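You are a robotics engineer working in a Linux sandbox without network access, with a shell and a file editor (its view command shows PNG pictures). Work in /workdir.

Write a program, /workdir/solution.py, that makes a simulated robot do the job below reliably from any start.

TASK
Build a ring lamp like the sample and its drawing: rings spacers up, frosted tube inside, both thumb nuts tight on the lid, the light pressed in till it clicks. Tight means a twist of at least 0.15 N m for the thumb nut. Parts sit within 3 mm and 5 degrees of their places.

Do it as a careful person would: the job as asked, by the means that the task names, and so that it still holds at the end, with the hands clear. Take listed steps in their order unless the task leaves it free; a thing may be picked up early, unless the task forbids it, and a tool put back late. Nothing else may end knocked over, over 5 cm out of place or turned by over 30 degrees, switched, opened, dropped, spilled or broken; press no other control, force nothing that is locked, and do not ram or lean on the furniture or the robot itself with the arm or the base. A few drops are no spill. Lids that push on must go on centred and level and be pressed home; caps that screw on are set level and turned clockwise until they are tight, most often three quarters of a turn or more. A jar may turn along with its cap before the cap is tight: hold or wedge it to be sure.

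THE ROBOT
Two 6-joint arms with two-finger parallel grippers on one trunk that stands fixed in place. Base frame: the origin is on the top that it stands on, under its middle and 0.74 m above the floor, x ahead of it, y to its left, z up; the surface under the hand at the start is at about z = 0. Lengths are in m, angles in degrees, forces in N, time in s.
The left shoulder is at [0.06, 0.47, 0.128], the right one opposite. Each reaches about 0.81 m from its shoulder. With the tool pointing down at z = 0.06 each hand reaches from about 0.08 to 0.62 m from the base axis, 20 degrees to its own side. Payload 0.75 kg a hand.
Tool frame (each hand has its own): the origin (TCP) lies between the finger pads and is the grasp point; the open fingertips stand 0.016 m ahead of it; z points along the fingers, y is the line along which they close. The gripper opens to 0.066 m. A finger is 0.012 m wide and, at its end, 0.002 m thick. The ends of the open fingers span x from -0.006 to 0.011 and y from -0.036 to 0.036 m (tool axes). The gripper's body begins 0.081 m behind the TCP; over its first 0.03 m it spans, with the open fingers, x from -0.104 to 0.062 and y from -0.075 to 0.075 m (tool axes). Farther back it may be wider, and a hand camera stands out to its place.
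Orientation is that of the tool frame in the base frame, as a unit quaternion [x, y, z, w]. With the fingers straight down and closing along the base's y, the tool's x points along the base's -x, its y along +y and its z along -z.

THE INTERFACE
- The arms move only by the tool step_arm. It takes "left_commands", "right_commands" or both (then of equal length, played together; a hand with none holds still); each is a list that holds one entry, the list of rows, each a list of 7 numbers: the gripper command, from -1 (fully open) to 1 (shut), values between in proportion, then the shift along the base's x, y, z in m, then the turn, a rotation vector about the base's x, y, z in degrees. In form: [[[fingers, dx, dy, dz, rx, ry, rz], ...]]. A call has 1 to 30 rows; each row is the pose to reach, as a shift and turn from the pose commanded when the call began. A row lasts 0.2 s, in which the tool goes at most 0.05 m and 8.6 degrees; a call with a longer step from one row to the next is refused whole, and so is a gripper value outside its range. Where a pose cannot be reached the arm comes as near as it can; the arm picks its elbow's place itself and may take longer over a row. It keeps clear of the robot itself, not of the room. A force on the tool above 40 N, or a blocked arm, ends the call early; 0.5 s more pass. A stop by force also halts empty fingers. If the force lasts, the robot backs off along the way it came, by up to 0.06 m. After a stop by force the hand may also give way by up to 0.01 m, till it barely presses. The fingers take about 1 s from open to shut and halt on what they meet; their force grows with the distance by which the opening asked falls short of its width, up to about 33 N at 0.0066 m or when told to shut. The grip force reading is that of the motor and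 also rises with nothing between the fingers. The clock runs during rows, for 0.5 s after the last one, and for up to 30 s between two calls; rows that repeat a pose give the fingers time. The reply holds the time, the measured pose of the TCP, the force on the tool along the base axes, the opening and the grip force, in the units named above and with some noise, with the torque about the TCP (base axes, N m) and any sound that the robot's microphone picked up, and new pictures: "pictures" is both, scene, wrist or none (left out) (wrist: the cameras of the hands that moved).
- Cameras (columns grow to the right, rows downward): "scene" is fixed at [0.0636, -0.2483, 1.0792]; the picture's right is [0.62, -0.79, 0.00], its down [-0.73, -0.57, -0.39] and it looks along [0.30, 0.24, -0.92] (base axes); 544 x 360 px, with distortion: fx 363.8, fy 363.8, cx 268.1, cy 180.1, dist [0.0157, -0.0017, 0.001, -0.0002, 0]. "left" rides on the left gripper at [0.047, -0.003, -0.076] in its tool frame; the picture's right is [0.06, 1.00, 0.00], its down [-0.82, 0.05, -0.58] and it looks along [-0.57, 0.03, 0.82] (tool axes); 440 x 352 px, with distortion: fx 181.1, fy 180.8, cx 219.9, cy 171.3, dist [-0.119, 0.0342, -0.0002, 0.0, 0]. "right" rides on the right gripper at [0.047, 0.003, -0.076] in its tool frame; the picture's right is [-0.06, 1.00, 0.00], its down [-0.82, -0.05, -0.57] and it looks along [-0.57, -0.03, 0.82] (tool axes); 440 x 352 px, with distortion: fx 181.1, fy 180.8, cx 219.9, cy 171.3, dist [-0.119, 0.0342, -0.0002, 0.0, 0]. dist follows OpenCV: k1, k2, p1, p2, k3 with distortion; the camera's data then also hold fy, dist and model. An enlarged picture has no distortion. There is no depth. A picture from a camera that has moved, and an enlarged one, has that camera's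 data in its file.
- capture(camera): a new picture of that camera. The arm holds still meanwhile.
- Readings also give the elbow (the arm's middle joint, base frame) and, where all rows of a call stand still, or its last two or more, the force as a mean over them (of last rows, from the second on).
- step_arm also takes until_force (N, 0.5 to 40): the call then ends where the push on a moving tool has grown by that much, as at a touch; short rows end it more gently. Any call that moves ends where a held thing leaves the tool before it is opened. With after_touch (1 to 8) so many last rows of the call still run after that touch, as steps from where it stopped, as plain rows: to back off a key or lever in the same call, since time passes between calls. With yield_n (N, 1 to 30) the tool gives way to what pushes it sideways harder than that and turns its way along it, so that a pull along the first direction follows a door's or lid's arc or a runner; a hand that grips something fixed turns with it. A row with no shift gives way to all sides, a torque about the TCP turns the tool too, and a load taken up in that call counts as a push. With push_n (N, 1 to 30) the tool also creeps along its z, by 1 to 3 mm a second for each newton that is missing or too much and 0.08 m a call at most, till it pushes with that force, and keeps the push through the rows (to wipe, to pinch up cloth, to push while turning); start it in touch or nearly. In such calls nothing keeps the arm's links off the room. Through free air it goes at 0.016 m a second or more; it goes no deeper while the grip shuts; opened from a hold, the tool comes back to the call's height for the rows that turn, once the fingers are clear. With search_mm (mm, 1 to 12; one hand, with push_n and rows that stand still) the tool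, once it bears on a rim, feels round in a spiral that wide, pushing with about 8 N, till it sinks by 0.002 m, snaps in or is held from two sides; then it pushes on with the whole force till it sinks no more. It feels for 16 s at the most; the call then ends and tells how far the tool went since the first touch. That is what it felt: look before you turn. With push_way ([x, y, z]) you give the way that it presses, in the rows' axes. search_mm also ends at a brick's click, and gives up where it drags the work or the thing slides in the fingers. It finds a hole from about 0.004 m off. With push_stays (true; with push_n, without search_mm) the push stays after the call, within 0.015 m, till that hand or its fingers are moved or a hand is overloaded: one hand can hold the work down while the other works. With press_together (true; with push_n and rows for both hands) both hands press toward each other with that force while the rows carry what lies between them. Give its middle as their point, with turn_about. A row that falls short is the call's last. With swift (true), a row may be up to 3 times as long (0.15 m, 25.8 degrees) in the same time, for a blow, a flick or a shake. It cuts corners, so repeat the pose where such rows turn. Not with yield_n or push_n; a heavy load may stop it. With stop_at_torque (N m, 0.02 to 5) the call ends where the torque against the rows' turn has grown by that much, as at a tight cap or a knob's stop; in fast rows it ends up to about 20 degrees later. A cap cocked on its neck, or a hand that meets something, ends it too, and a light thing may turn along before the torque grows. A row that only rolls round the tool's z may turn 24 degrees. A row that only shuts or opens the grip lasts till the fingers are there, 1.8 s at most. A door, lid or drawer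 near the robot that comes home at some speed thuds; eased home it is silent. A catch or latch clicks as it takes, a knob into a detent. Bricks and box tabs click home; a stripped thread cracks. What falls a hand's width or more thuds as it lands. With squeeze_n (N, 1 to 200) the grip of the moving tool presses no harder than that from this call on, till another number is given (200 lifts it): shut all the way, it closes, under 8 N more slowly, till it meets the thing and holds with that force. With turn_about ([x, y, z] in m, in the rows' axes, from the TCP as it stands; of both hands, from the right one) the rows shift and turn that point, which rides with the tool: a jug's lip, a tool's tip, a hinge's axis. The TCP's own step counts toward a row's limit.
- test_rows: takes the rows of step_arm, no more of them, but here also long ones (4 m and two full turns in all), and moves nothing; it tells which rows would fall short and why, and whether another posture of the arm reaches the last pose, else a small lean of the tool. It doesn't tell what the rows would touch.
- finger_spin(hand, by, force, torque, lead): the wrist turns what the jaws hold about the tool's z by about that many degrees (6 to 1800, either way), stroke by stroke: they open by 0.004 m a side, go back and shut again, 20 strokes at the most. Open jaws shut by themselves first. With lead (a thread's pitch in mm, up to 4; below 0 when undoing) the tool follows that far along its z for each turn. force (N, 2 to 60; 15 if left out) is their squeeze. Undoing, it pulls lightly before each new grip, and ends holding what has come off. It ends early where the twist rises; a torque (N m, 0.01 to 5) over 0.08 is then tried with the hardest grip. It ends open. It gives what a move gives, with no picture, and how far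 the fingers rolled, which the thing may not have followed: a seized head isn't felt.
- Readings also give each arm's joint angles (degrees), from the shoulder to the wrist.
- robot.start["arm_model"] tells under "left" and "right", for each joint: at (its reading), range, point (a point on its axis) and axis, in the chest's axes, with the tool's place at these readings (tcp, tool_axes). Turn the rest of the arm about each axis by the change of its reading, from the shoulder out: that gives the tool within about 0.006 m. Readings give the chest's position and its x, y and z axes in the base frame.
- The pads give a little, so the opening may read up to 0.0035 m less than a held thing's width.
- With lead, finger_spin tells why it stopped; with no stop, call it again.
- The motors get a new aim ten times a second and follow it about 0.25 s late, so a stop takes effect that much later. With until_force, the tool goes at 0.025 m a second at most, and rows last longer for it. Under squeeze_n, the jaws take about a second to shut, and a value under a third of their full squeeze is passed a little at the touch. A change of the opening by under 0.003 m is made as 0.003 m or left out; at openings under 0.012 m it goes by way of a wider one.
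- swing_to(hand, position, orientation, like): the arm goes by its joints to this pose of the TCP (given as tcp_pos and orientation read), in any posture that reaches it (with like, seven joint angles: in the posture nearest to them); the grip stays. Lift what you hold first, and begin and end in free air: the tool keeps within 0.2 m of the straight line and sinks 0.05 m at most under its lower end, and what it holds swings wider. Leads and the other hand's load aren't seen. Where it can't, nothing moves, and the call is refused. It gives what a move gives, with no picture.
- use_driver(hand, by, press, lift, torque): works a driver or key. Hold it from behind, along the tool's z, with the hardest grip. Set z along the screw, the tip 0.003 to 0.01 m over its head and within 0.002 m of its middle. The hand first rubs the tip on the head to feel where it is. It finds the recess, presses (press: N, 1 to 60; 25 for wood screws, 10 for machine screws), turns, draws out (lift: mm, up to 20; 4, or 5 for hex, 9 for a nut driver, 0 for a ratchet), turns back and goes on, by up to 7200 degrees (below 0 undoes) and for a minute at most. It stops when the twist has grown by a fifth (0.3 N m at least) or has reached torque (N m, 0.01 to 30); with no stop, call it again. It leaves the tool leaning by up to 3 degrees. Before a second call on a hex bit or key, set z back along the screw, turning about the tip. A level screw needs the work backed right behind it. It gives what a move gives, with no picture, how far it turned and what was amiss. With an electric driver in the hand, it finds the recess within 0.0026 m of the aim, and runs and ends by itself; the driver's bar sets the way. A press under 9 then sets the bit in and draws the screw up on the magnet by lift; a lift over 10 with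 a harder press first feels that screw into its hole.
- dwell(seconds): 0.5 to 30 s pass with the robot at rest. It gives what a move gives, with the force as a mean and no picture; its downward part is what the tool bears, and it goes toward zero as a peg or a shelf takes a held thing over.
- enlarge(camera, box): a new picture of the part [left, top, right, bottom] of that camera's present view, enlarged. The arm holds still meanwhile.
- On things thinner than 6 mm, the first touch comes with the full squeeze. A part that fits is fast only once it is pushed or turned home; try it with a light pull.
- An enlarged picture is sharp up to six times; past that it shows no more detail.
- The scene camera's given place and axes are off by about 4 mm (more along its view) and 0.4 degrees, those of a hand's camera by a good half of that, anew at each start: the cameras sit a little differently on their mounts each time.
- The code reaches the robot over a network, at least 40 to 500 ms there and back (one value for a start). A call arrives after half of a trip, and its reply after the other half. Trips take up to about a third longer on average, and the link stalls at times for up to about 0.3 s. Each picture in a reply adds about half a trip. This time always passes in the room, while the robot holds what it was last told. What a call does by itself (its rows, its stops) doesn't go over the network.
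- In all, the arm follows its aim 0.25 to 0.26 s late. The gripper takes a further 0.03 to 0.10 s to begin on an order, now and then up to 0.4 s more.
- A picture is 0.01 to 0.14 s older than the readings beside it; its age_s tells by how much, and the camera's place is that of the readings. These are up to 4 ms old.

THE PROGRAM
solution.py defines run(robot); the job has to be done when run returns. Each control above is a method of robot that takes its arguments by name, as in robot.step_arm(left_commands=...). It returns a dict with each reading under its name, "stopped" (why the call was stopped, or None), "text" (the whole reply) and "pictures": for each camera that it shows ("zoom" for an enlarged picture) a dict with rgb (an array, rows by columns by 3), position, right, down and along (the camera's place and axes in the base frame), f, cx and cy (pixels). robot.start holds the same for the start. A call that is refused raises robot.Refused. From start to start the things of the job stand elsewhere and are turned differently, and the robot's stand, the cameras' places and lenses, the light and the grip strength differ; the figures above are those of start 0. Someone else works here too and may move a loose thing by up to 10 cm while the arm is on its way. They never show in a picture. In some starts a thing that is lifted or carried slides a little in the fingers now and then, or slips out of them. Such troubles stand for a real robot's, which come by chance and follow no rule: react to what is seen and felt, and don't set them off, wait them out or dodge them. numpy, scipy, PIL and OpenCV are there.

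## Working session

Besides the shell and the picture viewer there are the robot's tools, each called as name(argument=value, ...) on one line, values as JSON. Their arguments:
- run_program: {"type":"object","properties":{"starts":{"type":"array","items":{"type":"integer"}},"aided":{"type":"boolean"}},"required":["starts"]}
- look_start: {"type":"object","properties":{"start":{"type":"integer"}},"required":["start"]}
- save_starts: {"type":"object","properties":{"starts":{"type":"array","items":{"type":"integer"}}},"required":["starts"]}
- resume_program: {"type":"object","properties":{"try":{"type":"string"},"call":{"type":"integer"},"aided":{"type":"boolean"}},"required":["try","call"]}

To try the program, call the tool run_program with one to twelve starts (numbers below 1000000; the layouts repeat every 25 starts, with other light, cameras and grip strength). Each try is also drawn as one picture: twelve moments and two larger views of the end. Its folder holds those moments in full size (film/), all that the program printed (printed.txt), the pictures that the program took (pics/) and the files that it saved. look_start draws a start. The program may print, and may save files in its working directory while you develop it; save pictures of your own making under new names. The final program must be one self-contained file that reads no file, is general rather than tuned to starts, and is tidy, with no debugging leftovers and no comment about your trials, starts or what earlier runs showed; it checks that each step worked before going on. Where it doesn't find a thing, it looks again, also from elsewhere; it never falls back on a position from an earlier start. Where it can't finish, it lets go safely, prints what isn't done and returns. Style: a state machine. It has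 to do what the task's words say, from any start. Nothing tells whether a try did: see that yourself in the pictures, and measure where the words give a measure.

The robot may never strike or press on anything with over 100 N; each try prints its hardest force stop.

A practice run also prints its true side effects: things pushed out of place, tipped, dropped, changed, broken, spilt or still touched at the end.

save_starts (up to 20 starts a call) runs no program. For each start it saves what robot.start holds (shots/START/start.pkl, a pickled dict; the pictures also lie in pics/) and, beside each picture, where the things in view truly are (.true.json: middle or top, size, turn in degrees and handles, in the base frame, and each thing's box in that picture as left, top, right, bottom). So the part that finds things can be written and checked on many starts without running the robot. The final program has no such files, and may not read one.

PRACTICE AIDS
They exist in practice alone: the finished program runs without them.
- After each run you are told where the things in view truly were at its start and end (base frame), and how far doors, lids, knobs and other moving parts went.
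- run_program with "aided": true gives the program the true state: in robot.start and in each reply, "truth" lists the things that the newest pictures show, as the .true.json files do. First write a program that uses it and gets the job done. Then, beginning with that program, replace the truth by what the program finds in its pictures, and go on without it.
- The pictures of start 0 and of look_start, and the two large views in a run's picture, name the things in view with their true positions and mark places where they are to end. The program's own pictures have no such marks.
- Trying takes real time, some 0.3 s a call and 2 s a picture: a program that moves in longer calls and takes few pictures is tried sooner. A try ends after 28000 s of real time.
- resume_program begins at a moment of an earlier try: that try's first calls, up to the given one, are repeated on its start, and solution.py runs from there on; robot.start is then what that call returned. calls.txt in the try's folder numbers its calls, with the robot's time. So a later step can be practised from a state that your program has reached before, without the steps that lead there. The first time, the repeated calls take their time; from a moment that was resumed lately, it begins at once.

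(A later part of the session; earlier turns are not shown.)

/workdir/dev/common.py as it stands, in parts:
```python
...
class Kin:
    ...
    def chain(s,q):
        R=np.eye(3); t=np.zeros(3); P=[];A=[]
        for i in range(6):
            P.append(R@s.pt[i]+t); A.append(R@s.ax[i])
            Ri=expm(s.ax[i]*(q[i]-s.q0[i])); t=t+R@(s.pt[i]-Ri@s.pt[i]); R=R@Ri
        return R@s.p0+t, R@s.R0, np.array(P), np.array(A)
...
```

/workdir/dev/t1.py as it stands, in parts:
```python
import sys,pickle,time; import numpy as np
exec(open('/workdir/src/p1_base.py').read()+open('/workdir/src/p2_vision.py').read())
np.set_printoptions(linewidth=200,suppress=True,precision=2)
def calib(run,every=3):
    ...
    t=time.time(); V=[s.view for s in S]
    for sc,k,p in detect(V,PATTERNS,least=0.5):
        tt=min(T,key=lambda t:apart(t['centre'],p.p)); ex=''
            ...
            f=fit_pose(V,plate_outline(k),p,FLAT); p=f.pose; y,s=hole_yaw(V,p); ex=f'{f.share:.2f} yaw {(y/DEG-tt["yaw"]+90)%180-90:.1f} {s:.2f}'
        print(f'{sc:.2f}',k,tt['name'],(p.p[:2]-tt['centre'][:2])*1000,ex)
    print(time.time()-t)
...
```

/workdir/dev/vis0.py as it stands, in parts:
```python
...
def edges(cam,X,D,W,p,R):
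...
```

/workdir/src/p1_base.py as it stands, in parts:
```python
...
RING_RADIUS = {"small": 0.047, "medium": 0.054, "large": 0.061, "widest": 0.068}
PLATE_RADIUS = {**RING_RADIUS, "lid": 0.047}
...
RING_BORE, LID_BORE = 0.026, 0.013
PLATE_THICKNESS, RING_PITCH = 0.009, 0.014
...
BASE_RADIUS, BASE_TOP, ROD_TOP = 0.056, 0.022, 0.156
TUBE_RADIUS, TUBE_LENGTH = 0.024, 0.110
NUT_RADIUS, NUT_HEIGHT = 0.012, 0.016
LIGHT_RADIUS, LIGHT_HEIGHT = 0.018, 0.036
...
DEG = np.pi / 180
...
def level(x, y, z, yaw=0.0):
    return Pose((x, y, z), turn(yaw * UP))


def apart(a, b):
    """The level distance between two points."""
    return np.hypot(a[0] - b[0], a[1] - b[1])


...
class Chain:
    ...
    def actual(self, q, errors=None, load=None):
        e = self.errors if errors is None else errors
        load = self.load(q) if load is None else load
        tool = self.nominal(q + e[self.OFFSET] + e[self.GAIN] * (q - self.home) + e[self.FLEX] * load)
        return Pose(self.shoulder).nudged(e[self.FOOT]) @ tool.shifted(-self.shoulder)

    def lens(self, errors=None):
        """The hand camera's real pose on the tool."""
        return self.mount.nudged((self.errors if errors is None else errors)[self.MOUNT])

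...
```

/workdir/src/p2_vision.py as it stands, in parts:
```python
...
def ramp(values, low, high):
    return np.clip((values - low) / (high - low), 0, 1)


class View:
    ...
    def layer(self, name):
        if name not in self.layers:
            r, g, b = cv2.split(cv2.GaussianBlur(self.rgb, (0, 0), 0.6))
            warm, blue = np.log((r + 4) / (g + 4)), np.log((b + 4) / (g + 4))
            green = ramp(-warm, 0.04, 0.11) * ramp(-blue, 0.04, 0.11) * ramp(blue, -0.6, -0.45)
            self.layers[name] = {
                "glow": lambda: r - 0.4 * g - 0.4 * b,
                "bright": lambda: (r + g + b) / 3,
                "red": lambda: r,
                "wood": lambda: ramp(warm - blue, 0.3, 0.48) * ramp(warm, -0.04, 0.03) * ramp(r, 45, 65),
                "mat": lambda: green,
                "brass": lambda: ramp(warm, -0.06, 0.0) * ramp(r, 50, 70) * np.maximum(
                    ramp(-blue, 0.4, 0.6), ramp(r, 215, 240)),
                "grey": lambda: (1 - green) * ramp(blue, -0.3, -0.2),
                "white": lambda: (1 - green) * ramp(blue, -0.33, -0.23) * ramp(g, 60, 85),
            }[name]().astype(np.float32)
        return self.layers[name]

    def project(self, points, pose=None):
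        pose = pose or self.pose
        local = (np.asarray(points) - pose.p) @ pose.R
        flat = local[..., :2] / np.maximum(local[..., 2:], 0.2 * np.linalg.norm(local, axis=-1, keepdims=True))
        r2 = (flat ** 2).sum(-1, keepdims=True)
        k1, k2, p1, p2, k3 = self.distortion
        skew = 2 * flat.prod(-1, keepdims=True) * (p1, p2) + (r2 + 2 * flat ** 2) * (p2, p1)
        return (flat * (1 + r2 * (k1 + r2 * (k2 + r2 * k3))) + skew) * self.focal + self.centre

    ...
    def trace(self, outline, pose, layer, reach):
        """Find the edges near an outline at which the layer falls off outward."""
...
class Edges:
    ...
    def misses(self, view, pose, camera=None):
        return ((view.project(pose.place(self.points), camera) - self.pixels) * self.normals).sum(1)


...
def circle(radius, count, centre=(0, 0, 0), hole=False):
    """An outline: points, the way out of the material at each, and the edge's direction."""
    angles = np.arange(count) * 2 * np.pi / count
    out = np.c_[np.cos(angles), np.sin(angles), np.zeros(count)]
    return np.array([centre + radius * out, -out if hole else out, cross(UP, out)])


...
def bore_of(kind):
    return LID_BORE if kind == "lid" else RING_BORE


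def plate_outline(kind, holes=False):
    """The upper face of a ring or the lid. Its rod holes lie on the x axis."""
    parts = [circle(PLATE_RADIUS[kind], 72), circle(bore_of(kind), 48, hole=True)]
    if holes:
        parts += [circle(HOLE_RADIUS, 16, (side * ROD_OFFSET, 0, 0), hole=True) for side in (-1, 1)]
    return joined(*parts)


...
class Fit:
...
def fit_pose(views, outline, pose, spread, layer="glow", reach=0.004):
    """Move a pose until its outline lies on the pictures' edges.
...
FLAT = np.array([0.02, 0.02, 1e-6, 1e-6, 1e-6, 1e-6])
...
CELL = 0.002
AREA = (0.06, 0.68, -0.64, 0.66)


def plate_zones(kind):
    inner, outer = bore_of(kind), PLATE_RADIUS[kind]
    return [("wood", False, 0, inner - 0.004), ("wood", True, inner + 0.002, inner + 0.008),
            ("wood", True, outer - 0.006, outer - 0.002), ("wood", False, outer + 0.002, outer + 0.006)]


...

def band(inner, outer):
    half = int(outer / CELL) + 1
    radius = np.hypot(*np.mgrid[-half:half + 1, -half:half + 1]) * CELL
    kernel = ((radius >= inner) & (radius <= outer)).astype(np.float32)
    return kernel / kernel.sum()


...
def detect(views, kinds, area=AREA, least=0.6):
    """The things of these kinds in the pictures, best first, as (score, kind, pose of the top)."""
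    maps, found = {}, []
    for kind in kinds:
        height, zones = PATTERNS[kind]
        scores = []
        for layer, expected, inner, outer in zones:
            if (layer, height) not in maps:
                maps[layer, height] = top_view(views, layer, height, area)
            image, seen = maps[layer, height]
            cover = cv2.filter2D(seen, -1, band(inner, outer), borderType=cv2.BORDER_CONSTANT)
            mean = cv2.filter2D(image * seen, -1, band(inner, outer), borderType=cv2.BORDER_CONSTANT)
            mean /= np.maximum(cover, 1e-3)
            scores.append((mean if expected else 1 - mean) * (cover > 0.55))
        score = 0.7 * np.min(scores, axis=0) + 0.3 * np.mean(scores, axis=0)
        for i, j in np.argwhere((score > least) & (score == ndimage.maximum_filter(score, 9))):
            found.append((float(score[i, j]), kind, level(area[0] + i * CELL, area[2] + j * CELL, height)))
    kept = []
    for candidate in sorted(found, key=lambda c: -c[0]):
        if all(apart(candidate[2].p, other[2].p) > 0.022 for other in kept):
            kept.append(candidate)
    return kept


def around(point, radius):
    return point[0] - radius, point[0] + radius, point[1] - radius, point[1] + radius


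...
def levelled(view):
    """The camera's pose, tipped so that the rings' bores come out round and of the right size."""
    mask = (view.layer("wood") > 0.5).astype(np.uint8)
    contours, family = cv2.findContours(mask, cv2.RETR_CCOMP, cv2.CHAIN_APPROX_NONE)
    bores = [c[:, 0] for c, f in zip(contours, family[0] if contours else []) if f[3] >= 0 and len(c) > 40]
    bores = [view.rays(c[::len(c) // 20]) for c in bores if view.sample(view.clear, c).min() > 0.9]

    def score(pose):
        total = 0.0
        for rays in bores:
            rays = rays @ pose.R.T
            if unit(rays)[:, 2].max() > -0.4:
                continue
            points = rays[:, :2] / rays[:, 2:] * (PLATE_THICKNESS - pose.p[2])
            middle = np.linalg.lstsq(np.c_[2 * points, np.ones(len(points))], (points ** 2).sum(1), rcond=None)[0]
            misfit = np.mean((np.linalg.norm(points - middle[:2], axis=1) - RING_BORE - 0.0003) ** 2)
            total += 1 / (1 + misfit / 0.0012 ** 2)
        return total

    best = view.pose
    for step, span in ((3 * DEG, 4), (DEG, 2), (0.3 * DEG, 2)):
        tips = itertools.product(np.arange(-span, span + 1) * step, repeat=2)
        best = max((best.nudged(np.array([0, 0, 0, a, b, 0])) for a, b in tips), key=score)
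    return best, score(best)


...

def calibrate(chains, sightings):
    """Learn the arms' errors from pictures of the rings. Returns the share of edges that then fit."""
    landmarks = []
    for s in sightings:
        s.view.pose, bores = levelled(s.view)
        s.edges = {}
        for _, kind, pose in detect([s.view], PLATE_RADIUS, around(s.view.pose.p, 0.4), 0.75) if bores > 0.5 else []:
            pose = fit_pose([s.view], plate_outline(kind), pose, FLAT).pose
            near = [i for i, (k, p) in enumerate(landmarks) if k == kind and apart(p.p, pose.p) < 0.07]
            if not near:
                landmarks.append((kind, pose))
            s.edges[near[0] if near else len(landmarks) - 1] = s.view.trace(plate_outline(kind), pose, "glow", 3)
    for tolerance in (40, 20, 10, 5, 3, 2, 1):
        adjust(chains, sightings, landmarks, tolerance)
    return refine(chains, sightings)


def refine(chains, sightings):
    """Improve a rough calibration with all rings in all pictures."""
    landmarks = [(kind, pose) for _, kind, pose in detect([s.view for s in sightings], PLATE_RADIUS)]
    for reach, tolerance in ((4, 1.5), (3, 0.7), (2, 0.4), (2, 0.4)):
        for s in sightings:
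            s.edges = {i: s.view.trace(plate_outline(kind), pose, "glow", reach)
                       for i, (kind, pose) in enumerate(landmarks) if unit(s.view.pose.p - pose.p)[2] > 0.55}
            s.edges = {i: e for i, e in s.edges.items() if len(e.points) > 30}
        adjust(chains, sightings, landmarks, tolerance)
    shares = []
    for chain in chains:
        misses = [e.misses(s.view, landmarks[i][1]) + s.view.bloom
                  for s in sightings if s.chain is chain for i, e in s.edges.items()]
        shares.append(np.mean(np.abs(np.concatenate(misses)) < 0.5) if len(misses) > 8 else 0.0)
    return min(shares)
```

View /workdir/out/m.png

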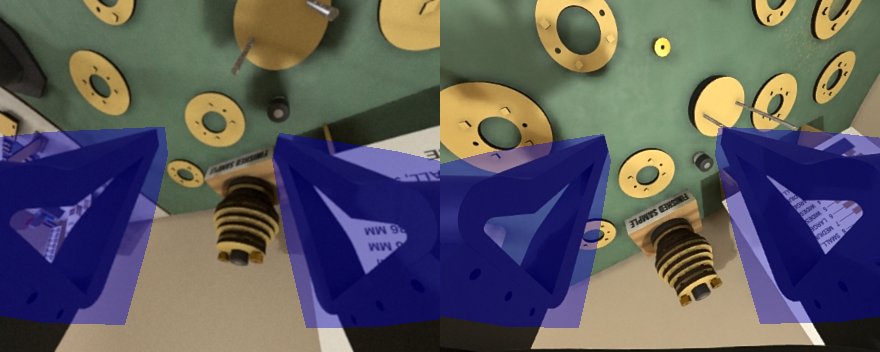

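```bash
cd /workdir; cat > dev/t2.py <<'E'
import sys; sys.argv=sys.argv[:1]
exec(open('/workdir/dev/t1.py').read())
old=adjust
def adjust(chains,S,L,tol):
    if tol in (40,1):
        print('tol',tol,[(k,(p.p[:2]*1000).round().tolist()) for k,p in L])
        for s in S[10:]: print((s.q/DEG).round(),{i:round(float(np.median(np.abs(e.misses(s.view,L[i][1],s.chain.actual(s.q)@s.chain.lens())))),1) for i,e in s.edges.items()})
    old(chains,S,L,tol)
calib('005_start2')
E
python3 dev/t2.py
```

```text
tol 40 [('small', [262.0, 205.0]), ('widest', [459.0, 373.0]), ('lid', [392.0, 466.0]), ('medium', [201.0, 347.0]), ('small', [272.0, -140.0]), ('widest', [426.0, -154.0]), ('large', [450.0, 359.0]), ('widest', [414.0, 193.0]), ('medium', [312.0, -162.0]), ('large', [523.0, -317.0]), ('large', [422.0, -193.0]), ('medium', [307.0, 226.0]), ('large', [186.0, -300.0])]
[ 68.   1.  95.  -7.  78. 116.] {8: 17.3}
[ 64.   5.  85.  -9.  94. 159.] {5: 2.4, 4: 7.2}
[ 25. -21. 115. -10.  71.  93.] {9: 17.1}
[ 54.  39.  34.   3. 120.  38.] {8: 15.0, 10: 11.3}
[63. 12. 77.  4. 87. 55.] {11: 18.1, 8: 16.8}
[61. -3. 95. -1. 84. 26.] {8: 18.1}
[48. -2. 94. -9. 93. 87.] {9: 11.8, 5: 2.6, 12: 9.7}
[ 49.   6.  79.  17.  87. 140.] {4: 5.0}
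[ 57.  -8. 101.   3.  66.  74.] {4: 8.3, 5: 3.7}
[ 39.  20.  66.   6. 113.  97.] {4: 6.0, 10: 21.1}
[ 16. -11. 109.   8. 105. -35.] {8: 9.1, 5: 2.3}
tol 1 [('small', [267.0, 219.0]), ('widest', [452.0, 390.0]), ('lid', [382.0, 478.0]), ('medium', [198.0, 352.0]), ('small', [295.0, -145.0]), ('widest', [452.0, -145.0]), ('large', [451.0, 390.0]), ('widest', [436.0, 211.0]), ('medium', [294.0, -145.0]), ('large', [518.0, -311.0]), ('large', [447.0, -146.0]), ('medium', [280.0, 233.0]), ('large', [186.0, -300.0])]
[ 68.   1.  95.  -7.  78. 116.] {8: 0.5}
[ 64.   5.  85.  -9.  94. 159.] {5: 0.9, 4: 0.6}
[ 25. -21. 115. -10.  71.  93.] {9: 0.8}
[ 54.  39.  34.   3. 120.  38.] {8: 0.8, 10: 0.8}
[63. 12. 77.  4. 87. 55.] {11: 0.5, 8: 0.3}
[61. -3. 95. -1. 84. 26.] {8: 0.6}
[48. -2. 94. -9. 93. 87.] {9: 0.6, 5: 0.6, 12: 0.4}
[ 49.   6.  79.  17.  87. 140.] {4: 0.5}
[ 57.  -8. 101.   3.  66.  74.] {4: 0.5, 5: 0.7}
[ 39.  20.  66.   6. 113.  97.] {4: 0.6, 10: 1.2}
[ 16. -11. 109.   8. 105. -35.] {8: 1.2, 5: 0.5}
005_start2 21 share 0.7884378843788438 9.704017400741577
```

```bash
cd /workdir; python3 - <<'E'
s=open('src/p2_vision.py').read()
s=s.replace('''"wood": lambda: ramp(warm - blue, 0.3, 0.48) * ramp(warm, -0.04, 0.03) * ramp(r, 45, 65),''','''"wood": lambda: ramp(warm - blue, 0.3, 0.45) * ramp(warm, -0.04, 0.03) * ramp(r, 45, 65) * ramp(
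                    glow / np.maximum(cv2.dilate(glow, np.ones((5, 5))), 1), 0.35, 0.6),''')
s=s.replace('''            self.layers[name] = {
                "glow": lambda: r - 0.4 * g - 0.4 * b,''','''            glow = r - 0.4 * g - 0.4 * b
            self.layers[name] = {
                "glow": lambda: glow,''')
a=s.index('def plate_zones'); b=s.index('def band(')
s=s[:a]+'''def plate_zones(kind, top=PLATE_THICKNESS):
    inner, outer = bore_of(kind), PLATE_RADIUS[kind]
    return [("wood", False, top, 0, inner - 0.004), ("wood", True, top, inner + 0.002, inner + 0.008),
            ("wood", True, top, outer - 0.006, outer - 0.002), ("wood", False, top, outer + 0.002, outer + 0.006)]


# Each kind is a set of bands round its middle: (layer, expected there, height, inner radius, outer radius).
# The first band lies on the thing's top.
PATTERNS = {kind: plate_zones(kind) for kind in PLATE_RADIUS}
PATTERNS["base"] = [("wood", True, BASE_TOP, 0, 0.022), ("wood", True, BASE_TOP, 0.044, 0.053),
                    ("wood", False, BASE_TOP, 0.059, 0.065)]
PATTERNS["nut"] = [("brass", True, NUT_HEIGHT, 0.005, 0.0095), ("brass", False, NUT_HEIGHT, 0.016, 0.021),
                   ("mat", True, NUT_HEIGHT, 0.022, 0.03)]
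PATTERNS["light"] = [("grey", True, LIGHT_HEIGHT, 0, 0.015), ("spot", True, LIGHT_HEIGHT, 0, 0.004),
                     ("spot", False, LIGHT_HEIGHT, 0.01, 0.014), ("mat", True, LIGHT_HEIGHT, 0.026, 0.036)]
PATTERNS["tube"] = [("white", False, TUBE_LENGTH, 0.034, 0.05), ("white", True, 0.095, 0.012, 0.021),
                    ("white", True, 0.055, 0.012, 0.021), ("white", True, 0.02, 0.012, 0.021),
                    ("white", False, 0.02, 0.05, 0.07)]


'''+s[b:]
s=s.replace('''        height, zones = PATTERNS[kind]
        scores = []
        for layer, expected, inner, outer in zones:''','''        scores = []
        for layer, expected, height, inner, outer in PATTERNS[kind]:''')
s=s.replace('''            found.append((float(score[i, j]), kind, level(area[0] + i * CELL, area[2] + j * CELL, height)))''','''            top = level(area[0] + i * CELL, area[2] + j * CELL, PATTERNS[kind][0][2])
            found.append((float(score[i, j]), kind, top))''')
s=s.replace('''                "white": lambda''','''                "spot": lambda: ramp(r / np.maximum(cv2.morphologyEx(r, cv2.MORPH_OPEN, self.probe()), 8), 1.2, 1.45),
                "white": lambda''')
s=s.replace('''    def project(self, points''','''    def probe(self):
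        """A patch somewhat wider than the pale spot on the light."""
        width = int(np.clip(0.02 * self.focal[0] / max(self.pose.p[2] - LIGHT_HEIGHT, 0.05), 5, 60)) | 1
        return np.ones((width, width), np.uint8)

    def project(self, points''')
s=s.replace('AREA = (0.06, 0.68, -0.64, 0.66)','AREA = (0.04, 0.70, -0.66, 0.68)')
a=s.index('def calibrate'); b=s.index('def refine(')
s=s[:a]+'''def calibrate(chains, sightings):
    """Learn the arms' errors from pictures of the rings. Returns the share of edges that then fit."""
    bore = circle(RING_BORE, 48, hole=True)
    for rough in (True, False):
        landmarks = []
        for s in sightings:
            s.edges = {}
            if rough:
                s.view.pose = levelled(s.view)
            for _, kind, pose in detect([s.view], RING_RADIUS, around(s.view.pose.p, 0.4), 0.75):
                outline = bore if rough else plate_outline(kind)
                fit = fit_pose([s.view], outline, pose, FLAT)
                near = [i for i, (k, p) in enumerate(landmarks)
                        if apart(p.p, fit.pose.p) < (0.08 if k == kind else 0.045)]
                if fit.count > 20:
                    landmarks += [] if near else [(kind, fit.pose)]
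                    s.edges[near[0] if near else len(landmarks) - 1] = s.view.trace(outline, fit.pose, "glow", 3)
        for tolerance in (40, 20, 10, 5, 3, 2, 1):
            adjust(chains, sightings, landmarks, tolerance)
    return refine(chains, sightings)


'''+s[b:]
s=s.replace("    return best, score(best)\n","    return best\n")
s=s.replace("RING_BORE - 0.0003) ** 2","RING_BORE - 0.0005) ** 2")
s=s.replace("detect([s.view for s in sightings], PLATE_RADIUS)]","detect([s.view for s in sightings], PLATE_RADIUS, least=0.75)]")
open('src/p2_vision.py','w').write(s)
s=open('dev/t1.py').read()
s=s.replace("for sc,k,p in detect(V,PATTERNS,least=0.5):","for sc,k,p in detect(V,PATTERNS,least=0.6)[:17]:").replace("ex)\n","ex,end=' | ')\n").replace(",tt['name'],",",")
s=s[:s.index("    v=S[3]")]
open('dev/t1.py','w').write(s)
E
python3 dev/t1.py 005_start2 005_start16 & python3 dev/t1.py 005_start8 > out/a.txt; wait; cat out/a.txt
```

```text
005_start2 21 share 0.9479020979020979 16.17559814453125
off [ 2.35  0.07  0.11 -8.83 -0.64  4.06] gain [-0.13 -0.03 -0.22  0.11  0.    0.01] flex [ 0.    0.01  0.08 -0.09 -0.3   0.02] 
  foot [-0.72 -3.14  0.96] [ 0.64 -0.28 -0.  ] mount [-0.7   1.11 -1.28] [-0.   -0.14 -0.03] 0.20075372060461272
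off [ 0.47 -0.27 -0.28 -0.5  -0.66 -0.82] gain [ 0.19  0.03  0.14  0.05 -0.02  0.04] flex [ 0.    0.   -0.05 -0.15 -0.15 -0.05] 
  foot [ 0.72  3.14 -0.21] [0.02 0.49 0.  ] mount [-2.05  2.02 -0.51] [ 0.11 -0.17 -0.03] 0.4576394316917178
1.00 nut [4. 3.]  | 0.99 nut [3. 3.]  | 0.99 small [1.37 4.34] 0.86 yaw 0.0 0.35 | 0.98 small [4.1  4.39] 0.82 yaw 1.0 0.24 | 0.98 medium [-0.05  5.01] 0.86 yaw 1.0 0.30 | 0.97 base [5. 6.]  | 0.96 large [4.53 4.87] 0.84 yaw 0.0 0.17 | 0.96 widest [1.31 6.  ] 0.81 yaw 1.0 0.16 | 0.96 widest [4.65 3.26] 0.77 yaw 1.0 0.21 | 0.94 lid [-1.6   6.28] 0.87 yaw 1.0 0.22 | 0.94 large [0.1  7.27] 0.85 yaw 1.0 0.15 | 0.91 medium [5.7  4.97] 0.81 yaw 0.0 0.08 | 0.88 light [5. 6.]  | 0.68 tube [ 0. 19.]  | 0.66 nut [-35.  14.]  | 0.65 nut [-32.  19.]  | 0.65 nut [-23.  34.]  | 10.03232741355896
005_start16 21 share 0.979679802955665 16.42284607887268
off [-0.33 -0.27 -0.14  0.68 -0.8  -0.41] gain [0.16 0.08 0.19 0.02 0.06 0.04] flex [ 0.    0.01 -0.01 -0.05 -0.05 -0.14] 
  foot [0.55 0.01 1.15] [-0.12  0.4   0.  ] mount [-0.71  1.07  0.47] [-0.25  0.13 -0.01] 0.30129026242502993
off [ 1.12  0.22 -0.04 -3.4  -1.76 -4.75] gain [0.18 0.05 0.2  0.05 0.04 0.04] flex [ 0.    0.01 -0.05 -0.15 -0.24 -0.14] 
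  foot [-0.55 -0.01 -0.04] [-0.16 -0.09  0.  ] mount [-1.06  0.2  -2.16] [-0.1  -0.34 -0.02] 0.28766081726313464
1.00 small [ 4.93 -2.28] 0.82 yaw 0.0 0.32 | 0.99 nut [ 5. -1.]  | 0.99 nut [ 5. -0.]  | 0.98 small [ 4.22 -0.87] 0.79 yaw 0.0 0.30 | 0.98 widest [ 4.79 -2.32] 0.81 yaw 0.0 0.23 | 0.97 medium [ 5.41 -1.91] 0.82 yaw 0.0 0.17 | 0.97 lid [3.02 0.04] 0.83 yaw 1.0 0.26 | 0.96 base [4. 1.]  | 0.95 medium [ 3.69 -0.44] 0.82 yaw 0.0 0.30 | 0.95 large [ 4.33 -0.44] 0.82 yaw 0.0 0.07 | 0.94 widest [ 4.53 -0.77] 0.82 yaw 0.0 0.05 | 0.93 large [ 5.17 -2.19] 0.83 yaw 0.0 0.15 | 0.92 light [ 6. -1.]  | 0.80 tube [0. 1.]  | 0.67 tube [ 20. -29.]  | 0.67 nut [-29.  14.]  | 0.67 nut [-27. -22.]  | 9.230726480484009
005_start8 21 share 0.9744136460554371 16.26655340194702
off [-0.07  0.3  -0.13 -0.18  0.12 -1.74] gain [0.13 0.02 0.17 0.   0.07 0.04] flex [ 0.    0.01  0.04 -0.05 -0.11 -0.08] 
  foot [0.01 0.75 1.5 ] [-0.1  -0.28  0.  ] mount [ 0.18  1.94 -0.09] [-0.06 -0.27 -0.02] 0.35214129605552325
off [-0.05 -0.55  0.06  0.3  -0.54 -3.8 ] gain [0.15 0.02 0.15 0.01 0.06 0.04] flex [ 0.    0.01  0.04 -0.16 -0.17 -0.12] 
  foot [-0.01 -0.75 -0.11] [ 0.03  0.46 -0.  ] mount [ 0.33 -1.53 -3.4 ] [-0.12  0.1   0.01] 0.2137038014048638
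1.00 nut [ 0. -2.]  | 0.99 small [ 0.07 -0.6 ] 0.85 yaw 0.0 0.37 | 0.99 nut [ 0. -1.]  | 0.99 small [-0.72  0.62] 0.85 yaw 0.0 0.29 | 0.98 widest [-0.18 -1.34] 0.85 yaw 0.0 0.34 | 0.98 large [ 0.43 -0.61] 0.82 yaw -1.0 0.22 | 0.97 base [2. 1.]  | 0.97 lid [-1.12  1.31] 0.82 yaw 0.0 0.24 | 0.96 widest [-0.09  0.51] 0.83 yaw 0.0 0.09 | 0.95 medium [-0.66  0.75] 0.80 yaw 0.0 0.26 | 0.95 large [-0.62  1.59] 0.81 yaw 0.0 0.07 | 0.94 medium [ 0.57 -1.56] 0.82 yaw 0.0 0.08 | 0.92 light [ 1. -1.]  | 0.75 tube [-4.  9.]  | 0.68 nut [-21.  30.]  | 0.68 nut [11. 36.]  | 0.68 nut [-35. -10.]  | 9.957923650741577
```

```bash
cd /workdir; ls -la . src dev runs; cat src/p1_base.py
```

```text
.:
total 44
drwxr-xr-x  9 agent agent 4096 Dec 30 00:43 .
drwxr-xr-x 22 root  root  4096 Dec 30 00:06 ..
drwxr-xr-x  2 agent agent 4096 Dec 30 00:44 dev
drwxr-xr-x  2 agent agent 4096 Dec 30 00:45 out
drwxr-xr-x  2 agent agent 4096 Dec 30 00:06 pics
drwxr-xr-x 10 agent agent 4096 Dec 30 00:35 runs
drwxr-xr-x 27 agent agent 4096 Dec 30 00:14 shots
-rw-r--r--  1 agent agent 4180 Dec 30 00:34 solution.py
drwxr-xr-x  2 agent agent 4096 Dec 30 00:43 src
drwxr-xr-x  3 agent agent 4096 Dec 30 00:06 start0

dev:
total 92
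drwxr-xr-x 2 agent agent 4096 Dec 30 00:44 .
drwxr-xr-x 9 agent agent 4096 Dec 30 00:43 ..
-rw-r--r-- 1 agent agent  633 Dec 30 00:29 a2.py
-rw-r--r-- 1 agent agent  727 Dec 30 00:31 a3.py
-rw-r--r-- 1 agent agent 1335 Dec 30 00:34 a4.py
-rw-r--r-- 1 agent agent  824 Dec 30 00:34 a5.py
-rw-r--r-- 1 agent agent  928 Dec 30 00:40 col.py
-rw-r--r-- 1 agent agent 3550 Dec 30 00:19 common.py
-rw-r--r-- 1 agent agent  924 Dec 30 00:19 e1.py
-rw-r--r-- 1 agent agent 2102 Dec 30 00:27 e2.py
-rw-r--r-- 1 agent agent  604 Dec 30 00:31 e3.py
-rw-r--r-- 1 agent agent  630 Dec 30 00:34 e4.py
-rw-r--r-- 1 agent agent 1650 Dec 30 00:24 fit1.py
-rw-r--r-- 1 agent agent 2510 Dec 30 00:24 fit2.py
-rw-r--r-- 1 agent agent 1628 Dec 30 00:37 fit3.py
-rw-r--r-- 1 agent agent  578 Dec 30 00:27 fric.py
-rw-r--r-- 1 agent agent  696 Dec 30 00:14 layouts.py
-rw-r--r-- 1 agent agent  619 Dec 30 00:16 mont.py
-rw-r--r-- 1 agent agent  561 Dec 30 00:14 survey.py
-rw-r--r-- 1 agent agent 1592 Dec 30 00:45 t1.py
-rw-r--r-- 1 agent agent  431 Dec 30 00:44 t2.py
-rw-r--r-- 1 agent agent 4243 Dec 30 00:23 vis0.py

runs:
total 40
drwxr-xr-x 10 agent agent 4096 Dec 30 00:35 .
drwxr-xr-x  9 agent agent 4096 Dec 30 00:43 ..
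drwxr-xr-x  3 agent agent 4096 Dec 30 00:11 002_start1
drwxr-xr-x  4 agent agent 4096 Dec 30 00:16 004_start2
drwxr-xr-x  4 agent agent 4096 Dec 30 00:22 005_start16
drwxr-xr-x  4 agent agent 4096 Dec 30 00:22 005_start2
drwxr-xr-x  4 agent agent 4096 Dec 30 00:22 005_start8
drwxr-xr-x  4 agent agent 4096 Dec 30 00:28 006_start8
drwxr-xr-x  4 agent agent 4096 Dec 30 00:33 007_start8
drwxr-xr-x  4 agent agent 4096 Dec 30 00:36 008_start8

src:
total 36
drwxr-xr-x 2 agent agent  4096 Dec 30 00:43 .
drwxr-xr-x 9 agent agent  4096 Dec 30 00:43 ..
-rw-r--r-- 1 agent agent  8015 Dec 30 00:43 p1_base.py
-rw-r--r-- 1 agent agent 19558 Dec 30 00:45 p2_vision.py
"""Builds the ring lamp: eight rings, the tube, the lid, two thumb nuts and the light.

The hands lie degrees away from where their motors read them, so the program
first learns each arm's errors from the rings on the mat. After that every
part is found, picked up, measured in the hand and set in place by sight.
Lengths are in metres; angles are in radians unless a name says otherwise.
"""
import itertools
from dataclasses import dataclass

import cv2
import numpy as np
from scipy import ndimage
from scipy.spatial.transform import Rotation

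# The parts.
RING_RADIUS = {"small": 0.047, "medium": 0.054, "large": 0.061, "widest": 0.068}
PLATE_RADIUS = {**RING_RADIUS, "lid": 0.047}
RING_ORDER = ["small", "medium", "large", "widest", "widest", "large", "medium", "small"]
RING_BORE, LID_BORE = 0.026, 0.013
PLATE_THICKNESS, RING_PITCH = 0.009, 0.014
HOLE_RADIUS, ROD_RADIUS, ROD_OFFSET = 0.0035, 0.003, 0.036
BASE_RADIUS, BASE_TOP, ROD_TOP = 0.056, 0.022, 0.156
TUBE_RADIUS, TUBE_LENGTH = 0.024, 0.110
NUT_RADIUS, NUT_HEIGHT = 0.012, 0.016
LIGHT_RADIUS, LIGHT_HEIGHT = 0.018, 0.036

# The robot.
HANDS = ("left", "right")
JOINTS = [0, 1, 3, 4, 5, 6]
FULL_OPENING, FINGERTIP = 0.066, 0.016
UP = np.array([0.0, 0.0, 1.0])
DOWN = np.diag([-1.0, 1.0, -1.0])
DEG = np.pi / 180


# ------------------------------------------------------------------ geometry

def turn(vector):
    return cv2.Rodrigues(np.asarray(vector, float))[0]


def turn_vector(matrix):
    return Rotation.from_matrix(matrix).as_rotvec()


def cross(a, b):
    return a[..., [1, 2, 0]] * b[..., [2, 0, 1]] - a[..., [2, 0, 1]] * b[..., [1, 2, 0]]


def unit(vectors):
    return vectors / (np.linalg.norm(vectors, axis=-1, keepdims=True) + 1e-12)


def heading(angle):
    return np.array([np.cos(angle), np.sin(angle), 0.0])


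class Pose:
    """A place and a set of axes."""

    def __init__(self, p=(0, 0, 0), R=None):
        self.p = np.array(p, float)
        self.R = np.eye(3) if R is None else R

    def __matmul__(self, other):
        return Pose(self.p + self.R @ other.p, self.R @ other.R)

    def inverse(self):
        return Pose(-self.R.T @ self.p, self.R.T)

    def place(self, points):
        return np.asarray(points) @ self.R.T + self.p

    def shifted(self, shift):
        return Pose(self.p + shift, self.R)

    def nudged(self, twist):
        return Pose(self.p + twist[:3], turn(twist[3:6]) @ self.R)

    def twist_to(self, other):
        return np.r_[other.p - self.p, turn_vector(other.R @ self.R.T)]

    @property
    def yaw(self):
        return np.arctan2(self.R[1, 0], self.R[0, 0])

    @property
    def tilt(self):
        return np.arccos(np.clip(abs(self.R[2, 2]), 0, 1))


def level(x, y, z, yaw=0.0):
    return Pose((x, y, z), turn(yaw * UP))


def apart(a, b):
    """The level distance between two points."""
    return np.hypot(a[0] - b[0], a[1] - b[1])


# ---------------------------------------------------------------- kinematics

class Chain:
    """One arm's kinematics: as its motors read it, and as it really stands."""

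    OFFSET, GAIN, FLEX = slice(0, 6), slice(6, 12), slice(12, 18)
    FOOT, MOUNT, BLOOM = slice(18, 24), slice(24, 30), 30
    SPREAD = np.r_[np.array([2, 1, 1, 4, 2, 4]) * DEG, np.full(6, 0.002),
                   np.array([0.01, 0.03, 0.12, 0.3, 0.3, 0.3]) * DEG,
                   0.005, 0.005, 0.002, 0.5 * DEG, 0.5 * DEG, 0.01 * DEG,
                   np.full(3, 0.002), np.full(3, 0.25 * DEG), 0.5]
    LINK_MASS = np.array([0.8, 0.32, 0.41, 0.115, 0.6])

    def __init__(self, start, hand):
        model, chest = start["arm_model"][hand], np.array(start["chest position"])
        self.home = np.array(model["at"])[JOINTS] * DEG
        self.limits = np.array(model["range"])[JOINTS] * DEG
        self.points = np.array(model["point"])[JOINTS] + chest
        self.axes = unit(np.array(model["axis"])[JOINTS])
        self.tool = Pose(model["tcp"] + chest,
                         Rotation.from_matrix(np.transpose(model["tool_axes"])).as_matrix())
        self.mount = self.tool.inverse() @ stated_pose(start["pictures"][hand])
        self.shoulder = self.points[1]
        self.errors = np.zeros(len(self.SPREAD))

    def frames(self, q):
        """The tool's pose, and a point on each joint's axis with its direction."""
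        R, t = np.eye(3), np.zeros(3)
        points, axes = np.empty((6, 3)), np.empty((6, 3))
        for i in range(6):
            points[i], axes[i] = R @ self.points[i] + t, R @ self.axes[i]
            R = R @ turn(self.axes[i] * (q[i] - self.home[i]))
            t = points[i] - R @ self.points[i]
        return Pose(t, R) @ self.tool, points, axes

    def nominal(self, q):
        return self.frames(q)[0]

    def jacobian(self, q):
        tool, points, axes = self.frames(q)
        return np.vstack([cross(axes, tool.p - points).T, axes.T])

    def load(self, q):
        """The torque of the arm's own weight on each joint."""
        tool, at, axes = self.frames(q)
        centres = np.array([0.3 * at[1] + 0.7 * at[2], 0.65 * at[2] + 0.35 * at[4],
                            0.18 * at[2] + 0.82 * at[4], tool.place((0, 0, -0.154)),
                            tool.place((-0.022, 0, -0.105))])
        levers = cross(centres[None] - at[:, None], -9.81 * UP)
        carried = np.triu(np.ones((6, 6)))[:, 1:] * self.LINK_MASS
        return np.einsum("jk,jkd,jd->j", carried, levers, axes)

    def actual(self, q, errors=None, load=None):
        e = self.errors if errors is None else errors
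        load = self.load(q) if load is None else load
        tool = self.nominal(q + e[self.OFFSET] + e[self.GAIN] * (q - self.home) + e[self.FLEX] * load)
        return Pose(self.shoulder).nudged(e[self.FOOT]) @ tool.shifted(-self.shoulder)

    def lens(self, errors=None):
        """The hand camera's real pose on the tool."""
        return self.mount.nudged((self.errors if errors is None else errors)[self.MOUNT])

    def solve(self, target, seed, forward=None):
        """Joint angles that bring the tool to the target or near it, and how far off it stays."""
        forward = forward or self.actual
        weight = np.array([1, 1, 1, 0.2, 0.2, 0.2])
        low, high = self.limits[:, 0] + 3 * DEG, self.limits[:, 1] - 3 * DEG
        low[2] = 22 * DEG
        q = np.array(seed, float)
        for _ in range(25):
            miss = forward(q).twist_to(target) * weight
            if np.linalg.norm(miss) < 1e-5:
                break
            J = self.jacobian(q) * weight[:, None]
            step = np.linalg.solve(J.T @ J + 1e-6 * np.eye(6), J.T @ miss)
            q = np.clip(q + step * min(1, 0.5 / np.abs(step).max()), low, high)
        return q, np.linalg.norm(miss)

    def joints_for(self, target):
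        """The elbow-up joint angles for a target, or None where it is out of reach."""
        wrist = target.place((0, 0, -0.2)) - self.shoulder
        if not 0.2 < np.linalg.norm(wrist) < 0.61:
            return None
        seed = np.array([self.axes[0][2] * np.arctan2(wrist[1], wrist[0]), 0, 1.4, 0, 1.6, 0])
        tool, _, axes = self.frames(seed)
        seed[5] = np.arctan2(axes[5] @ cross(tool.R[:, 1], target.R[:, 1]), tool.R[:, 1] @ target.R[:, 1])
        q, miss = self.solve(target, seed)
        return q if miss < 1e-4 else None

    def joints_at(self, picture):
        """The joint readings at which a picture of this hand's camera was taken."""
        tool = stated_pose(picture) @ self.mount.inverse()
        wrist = tool.place((0, 0, -0.2)) - self.shoulder
        seed = np.array([self.axes[0][2] * np.arctan2(wrist[1], wrist[0]), 0, 1.4, 0, 1.6, 0])
        start, _, axes = self.frames(seed)
        seed[5] = np.arctan2(axes[5] @ cross(start.R[:, 1], tool.R[:, 1]), start.R[:, 1] @ tool.R[:, 1])
        return self.solve(tool, seed, self.nominal)[0]


def stated_pose(picture):
    axes = np.transpose([picture["right"], picture["down"], picture["along"]])
    return Pose(picture["position"], Rotation.from_matrix(axes).as_matrix())
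```

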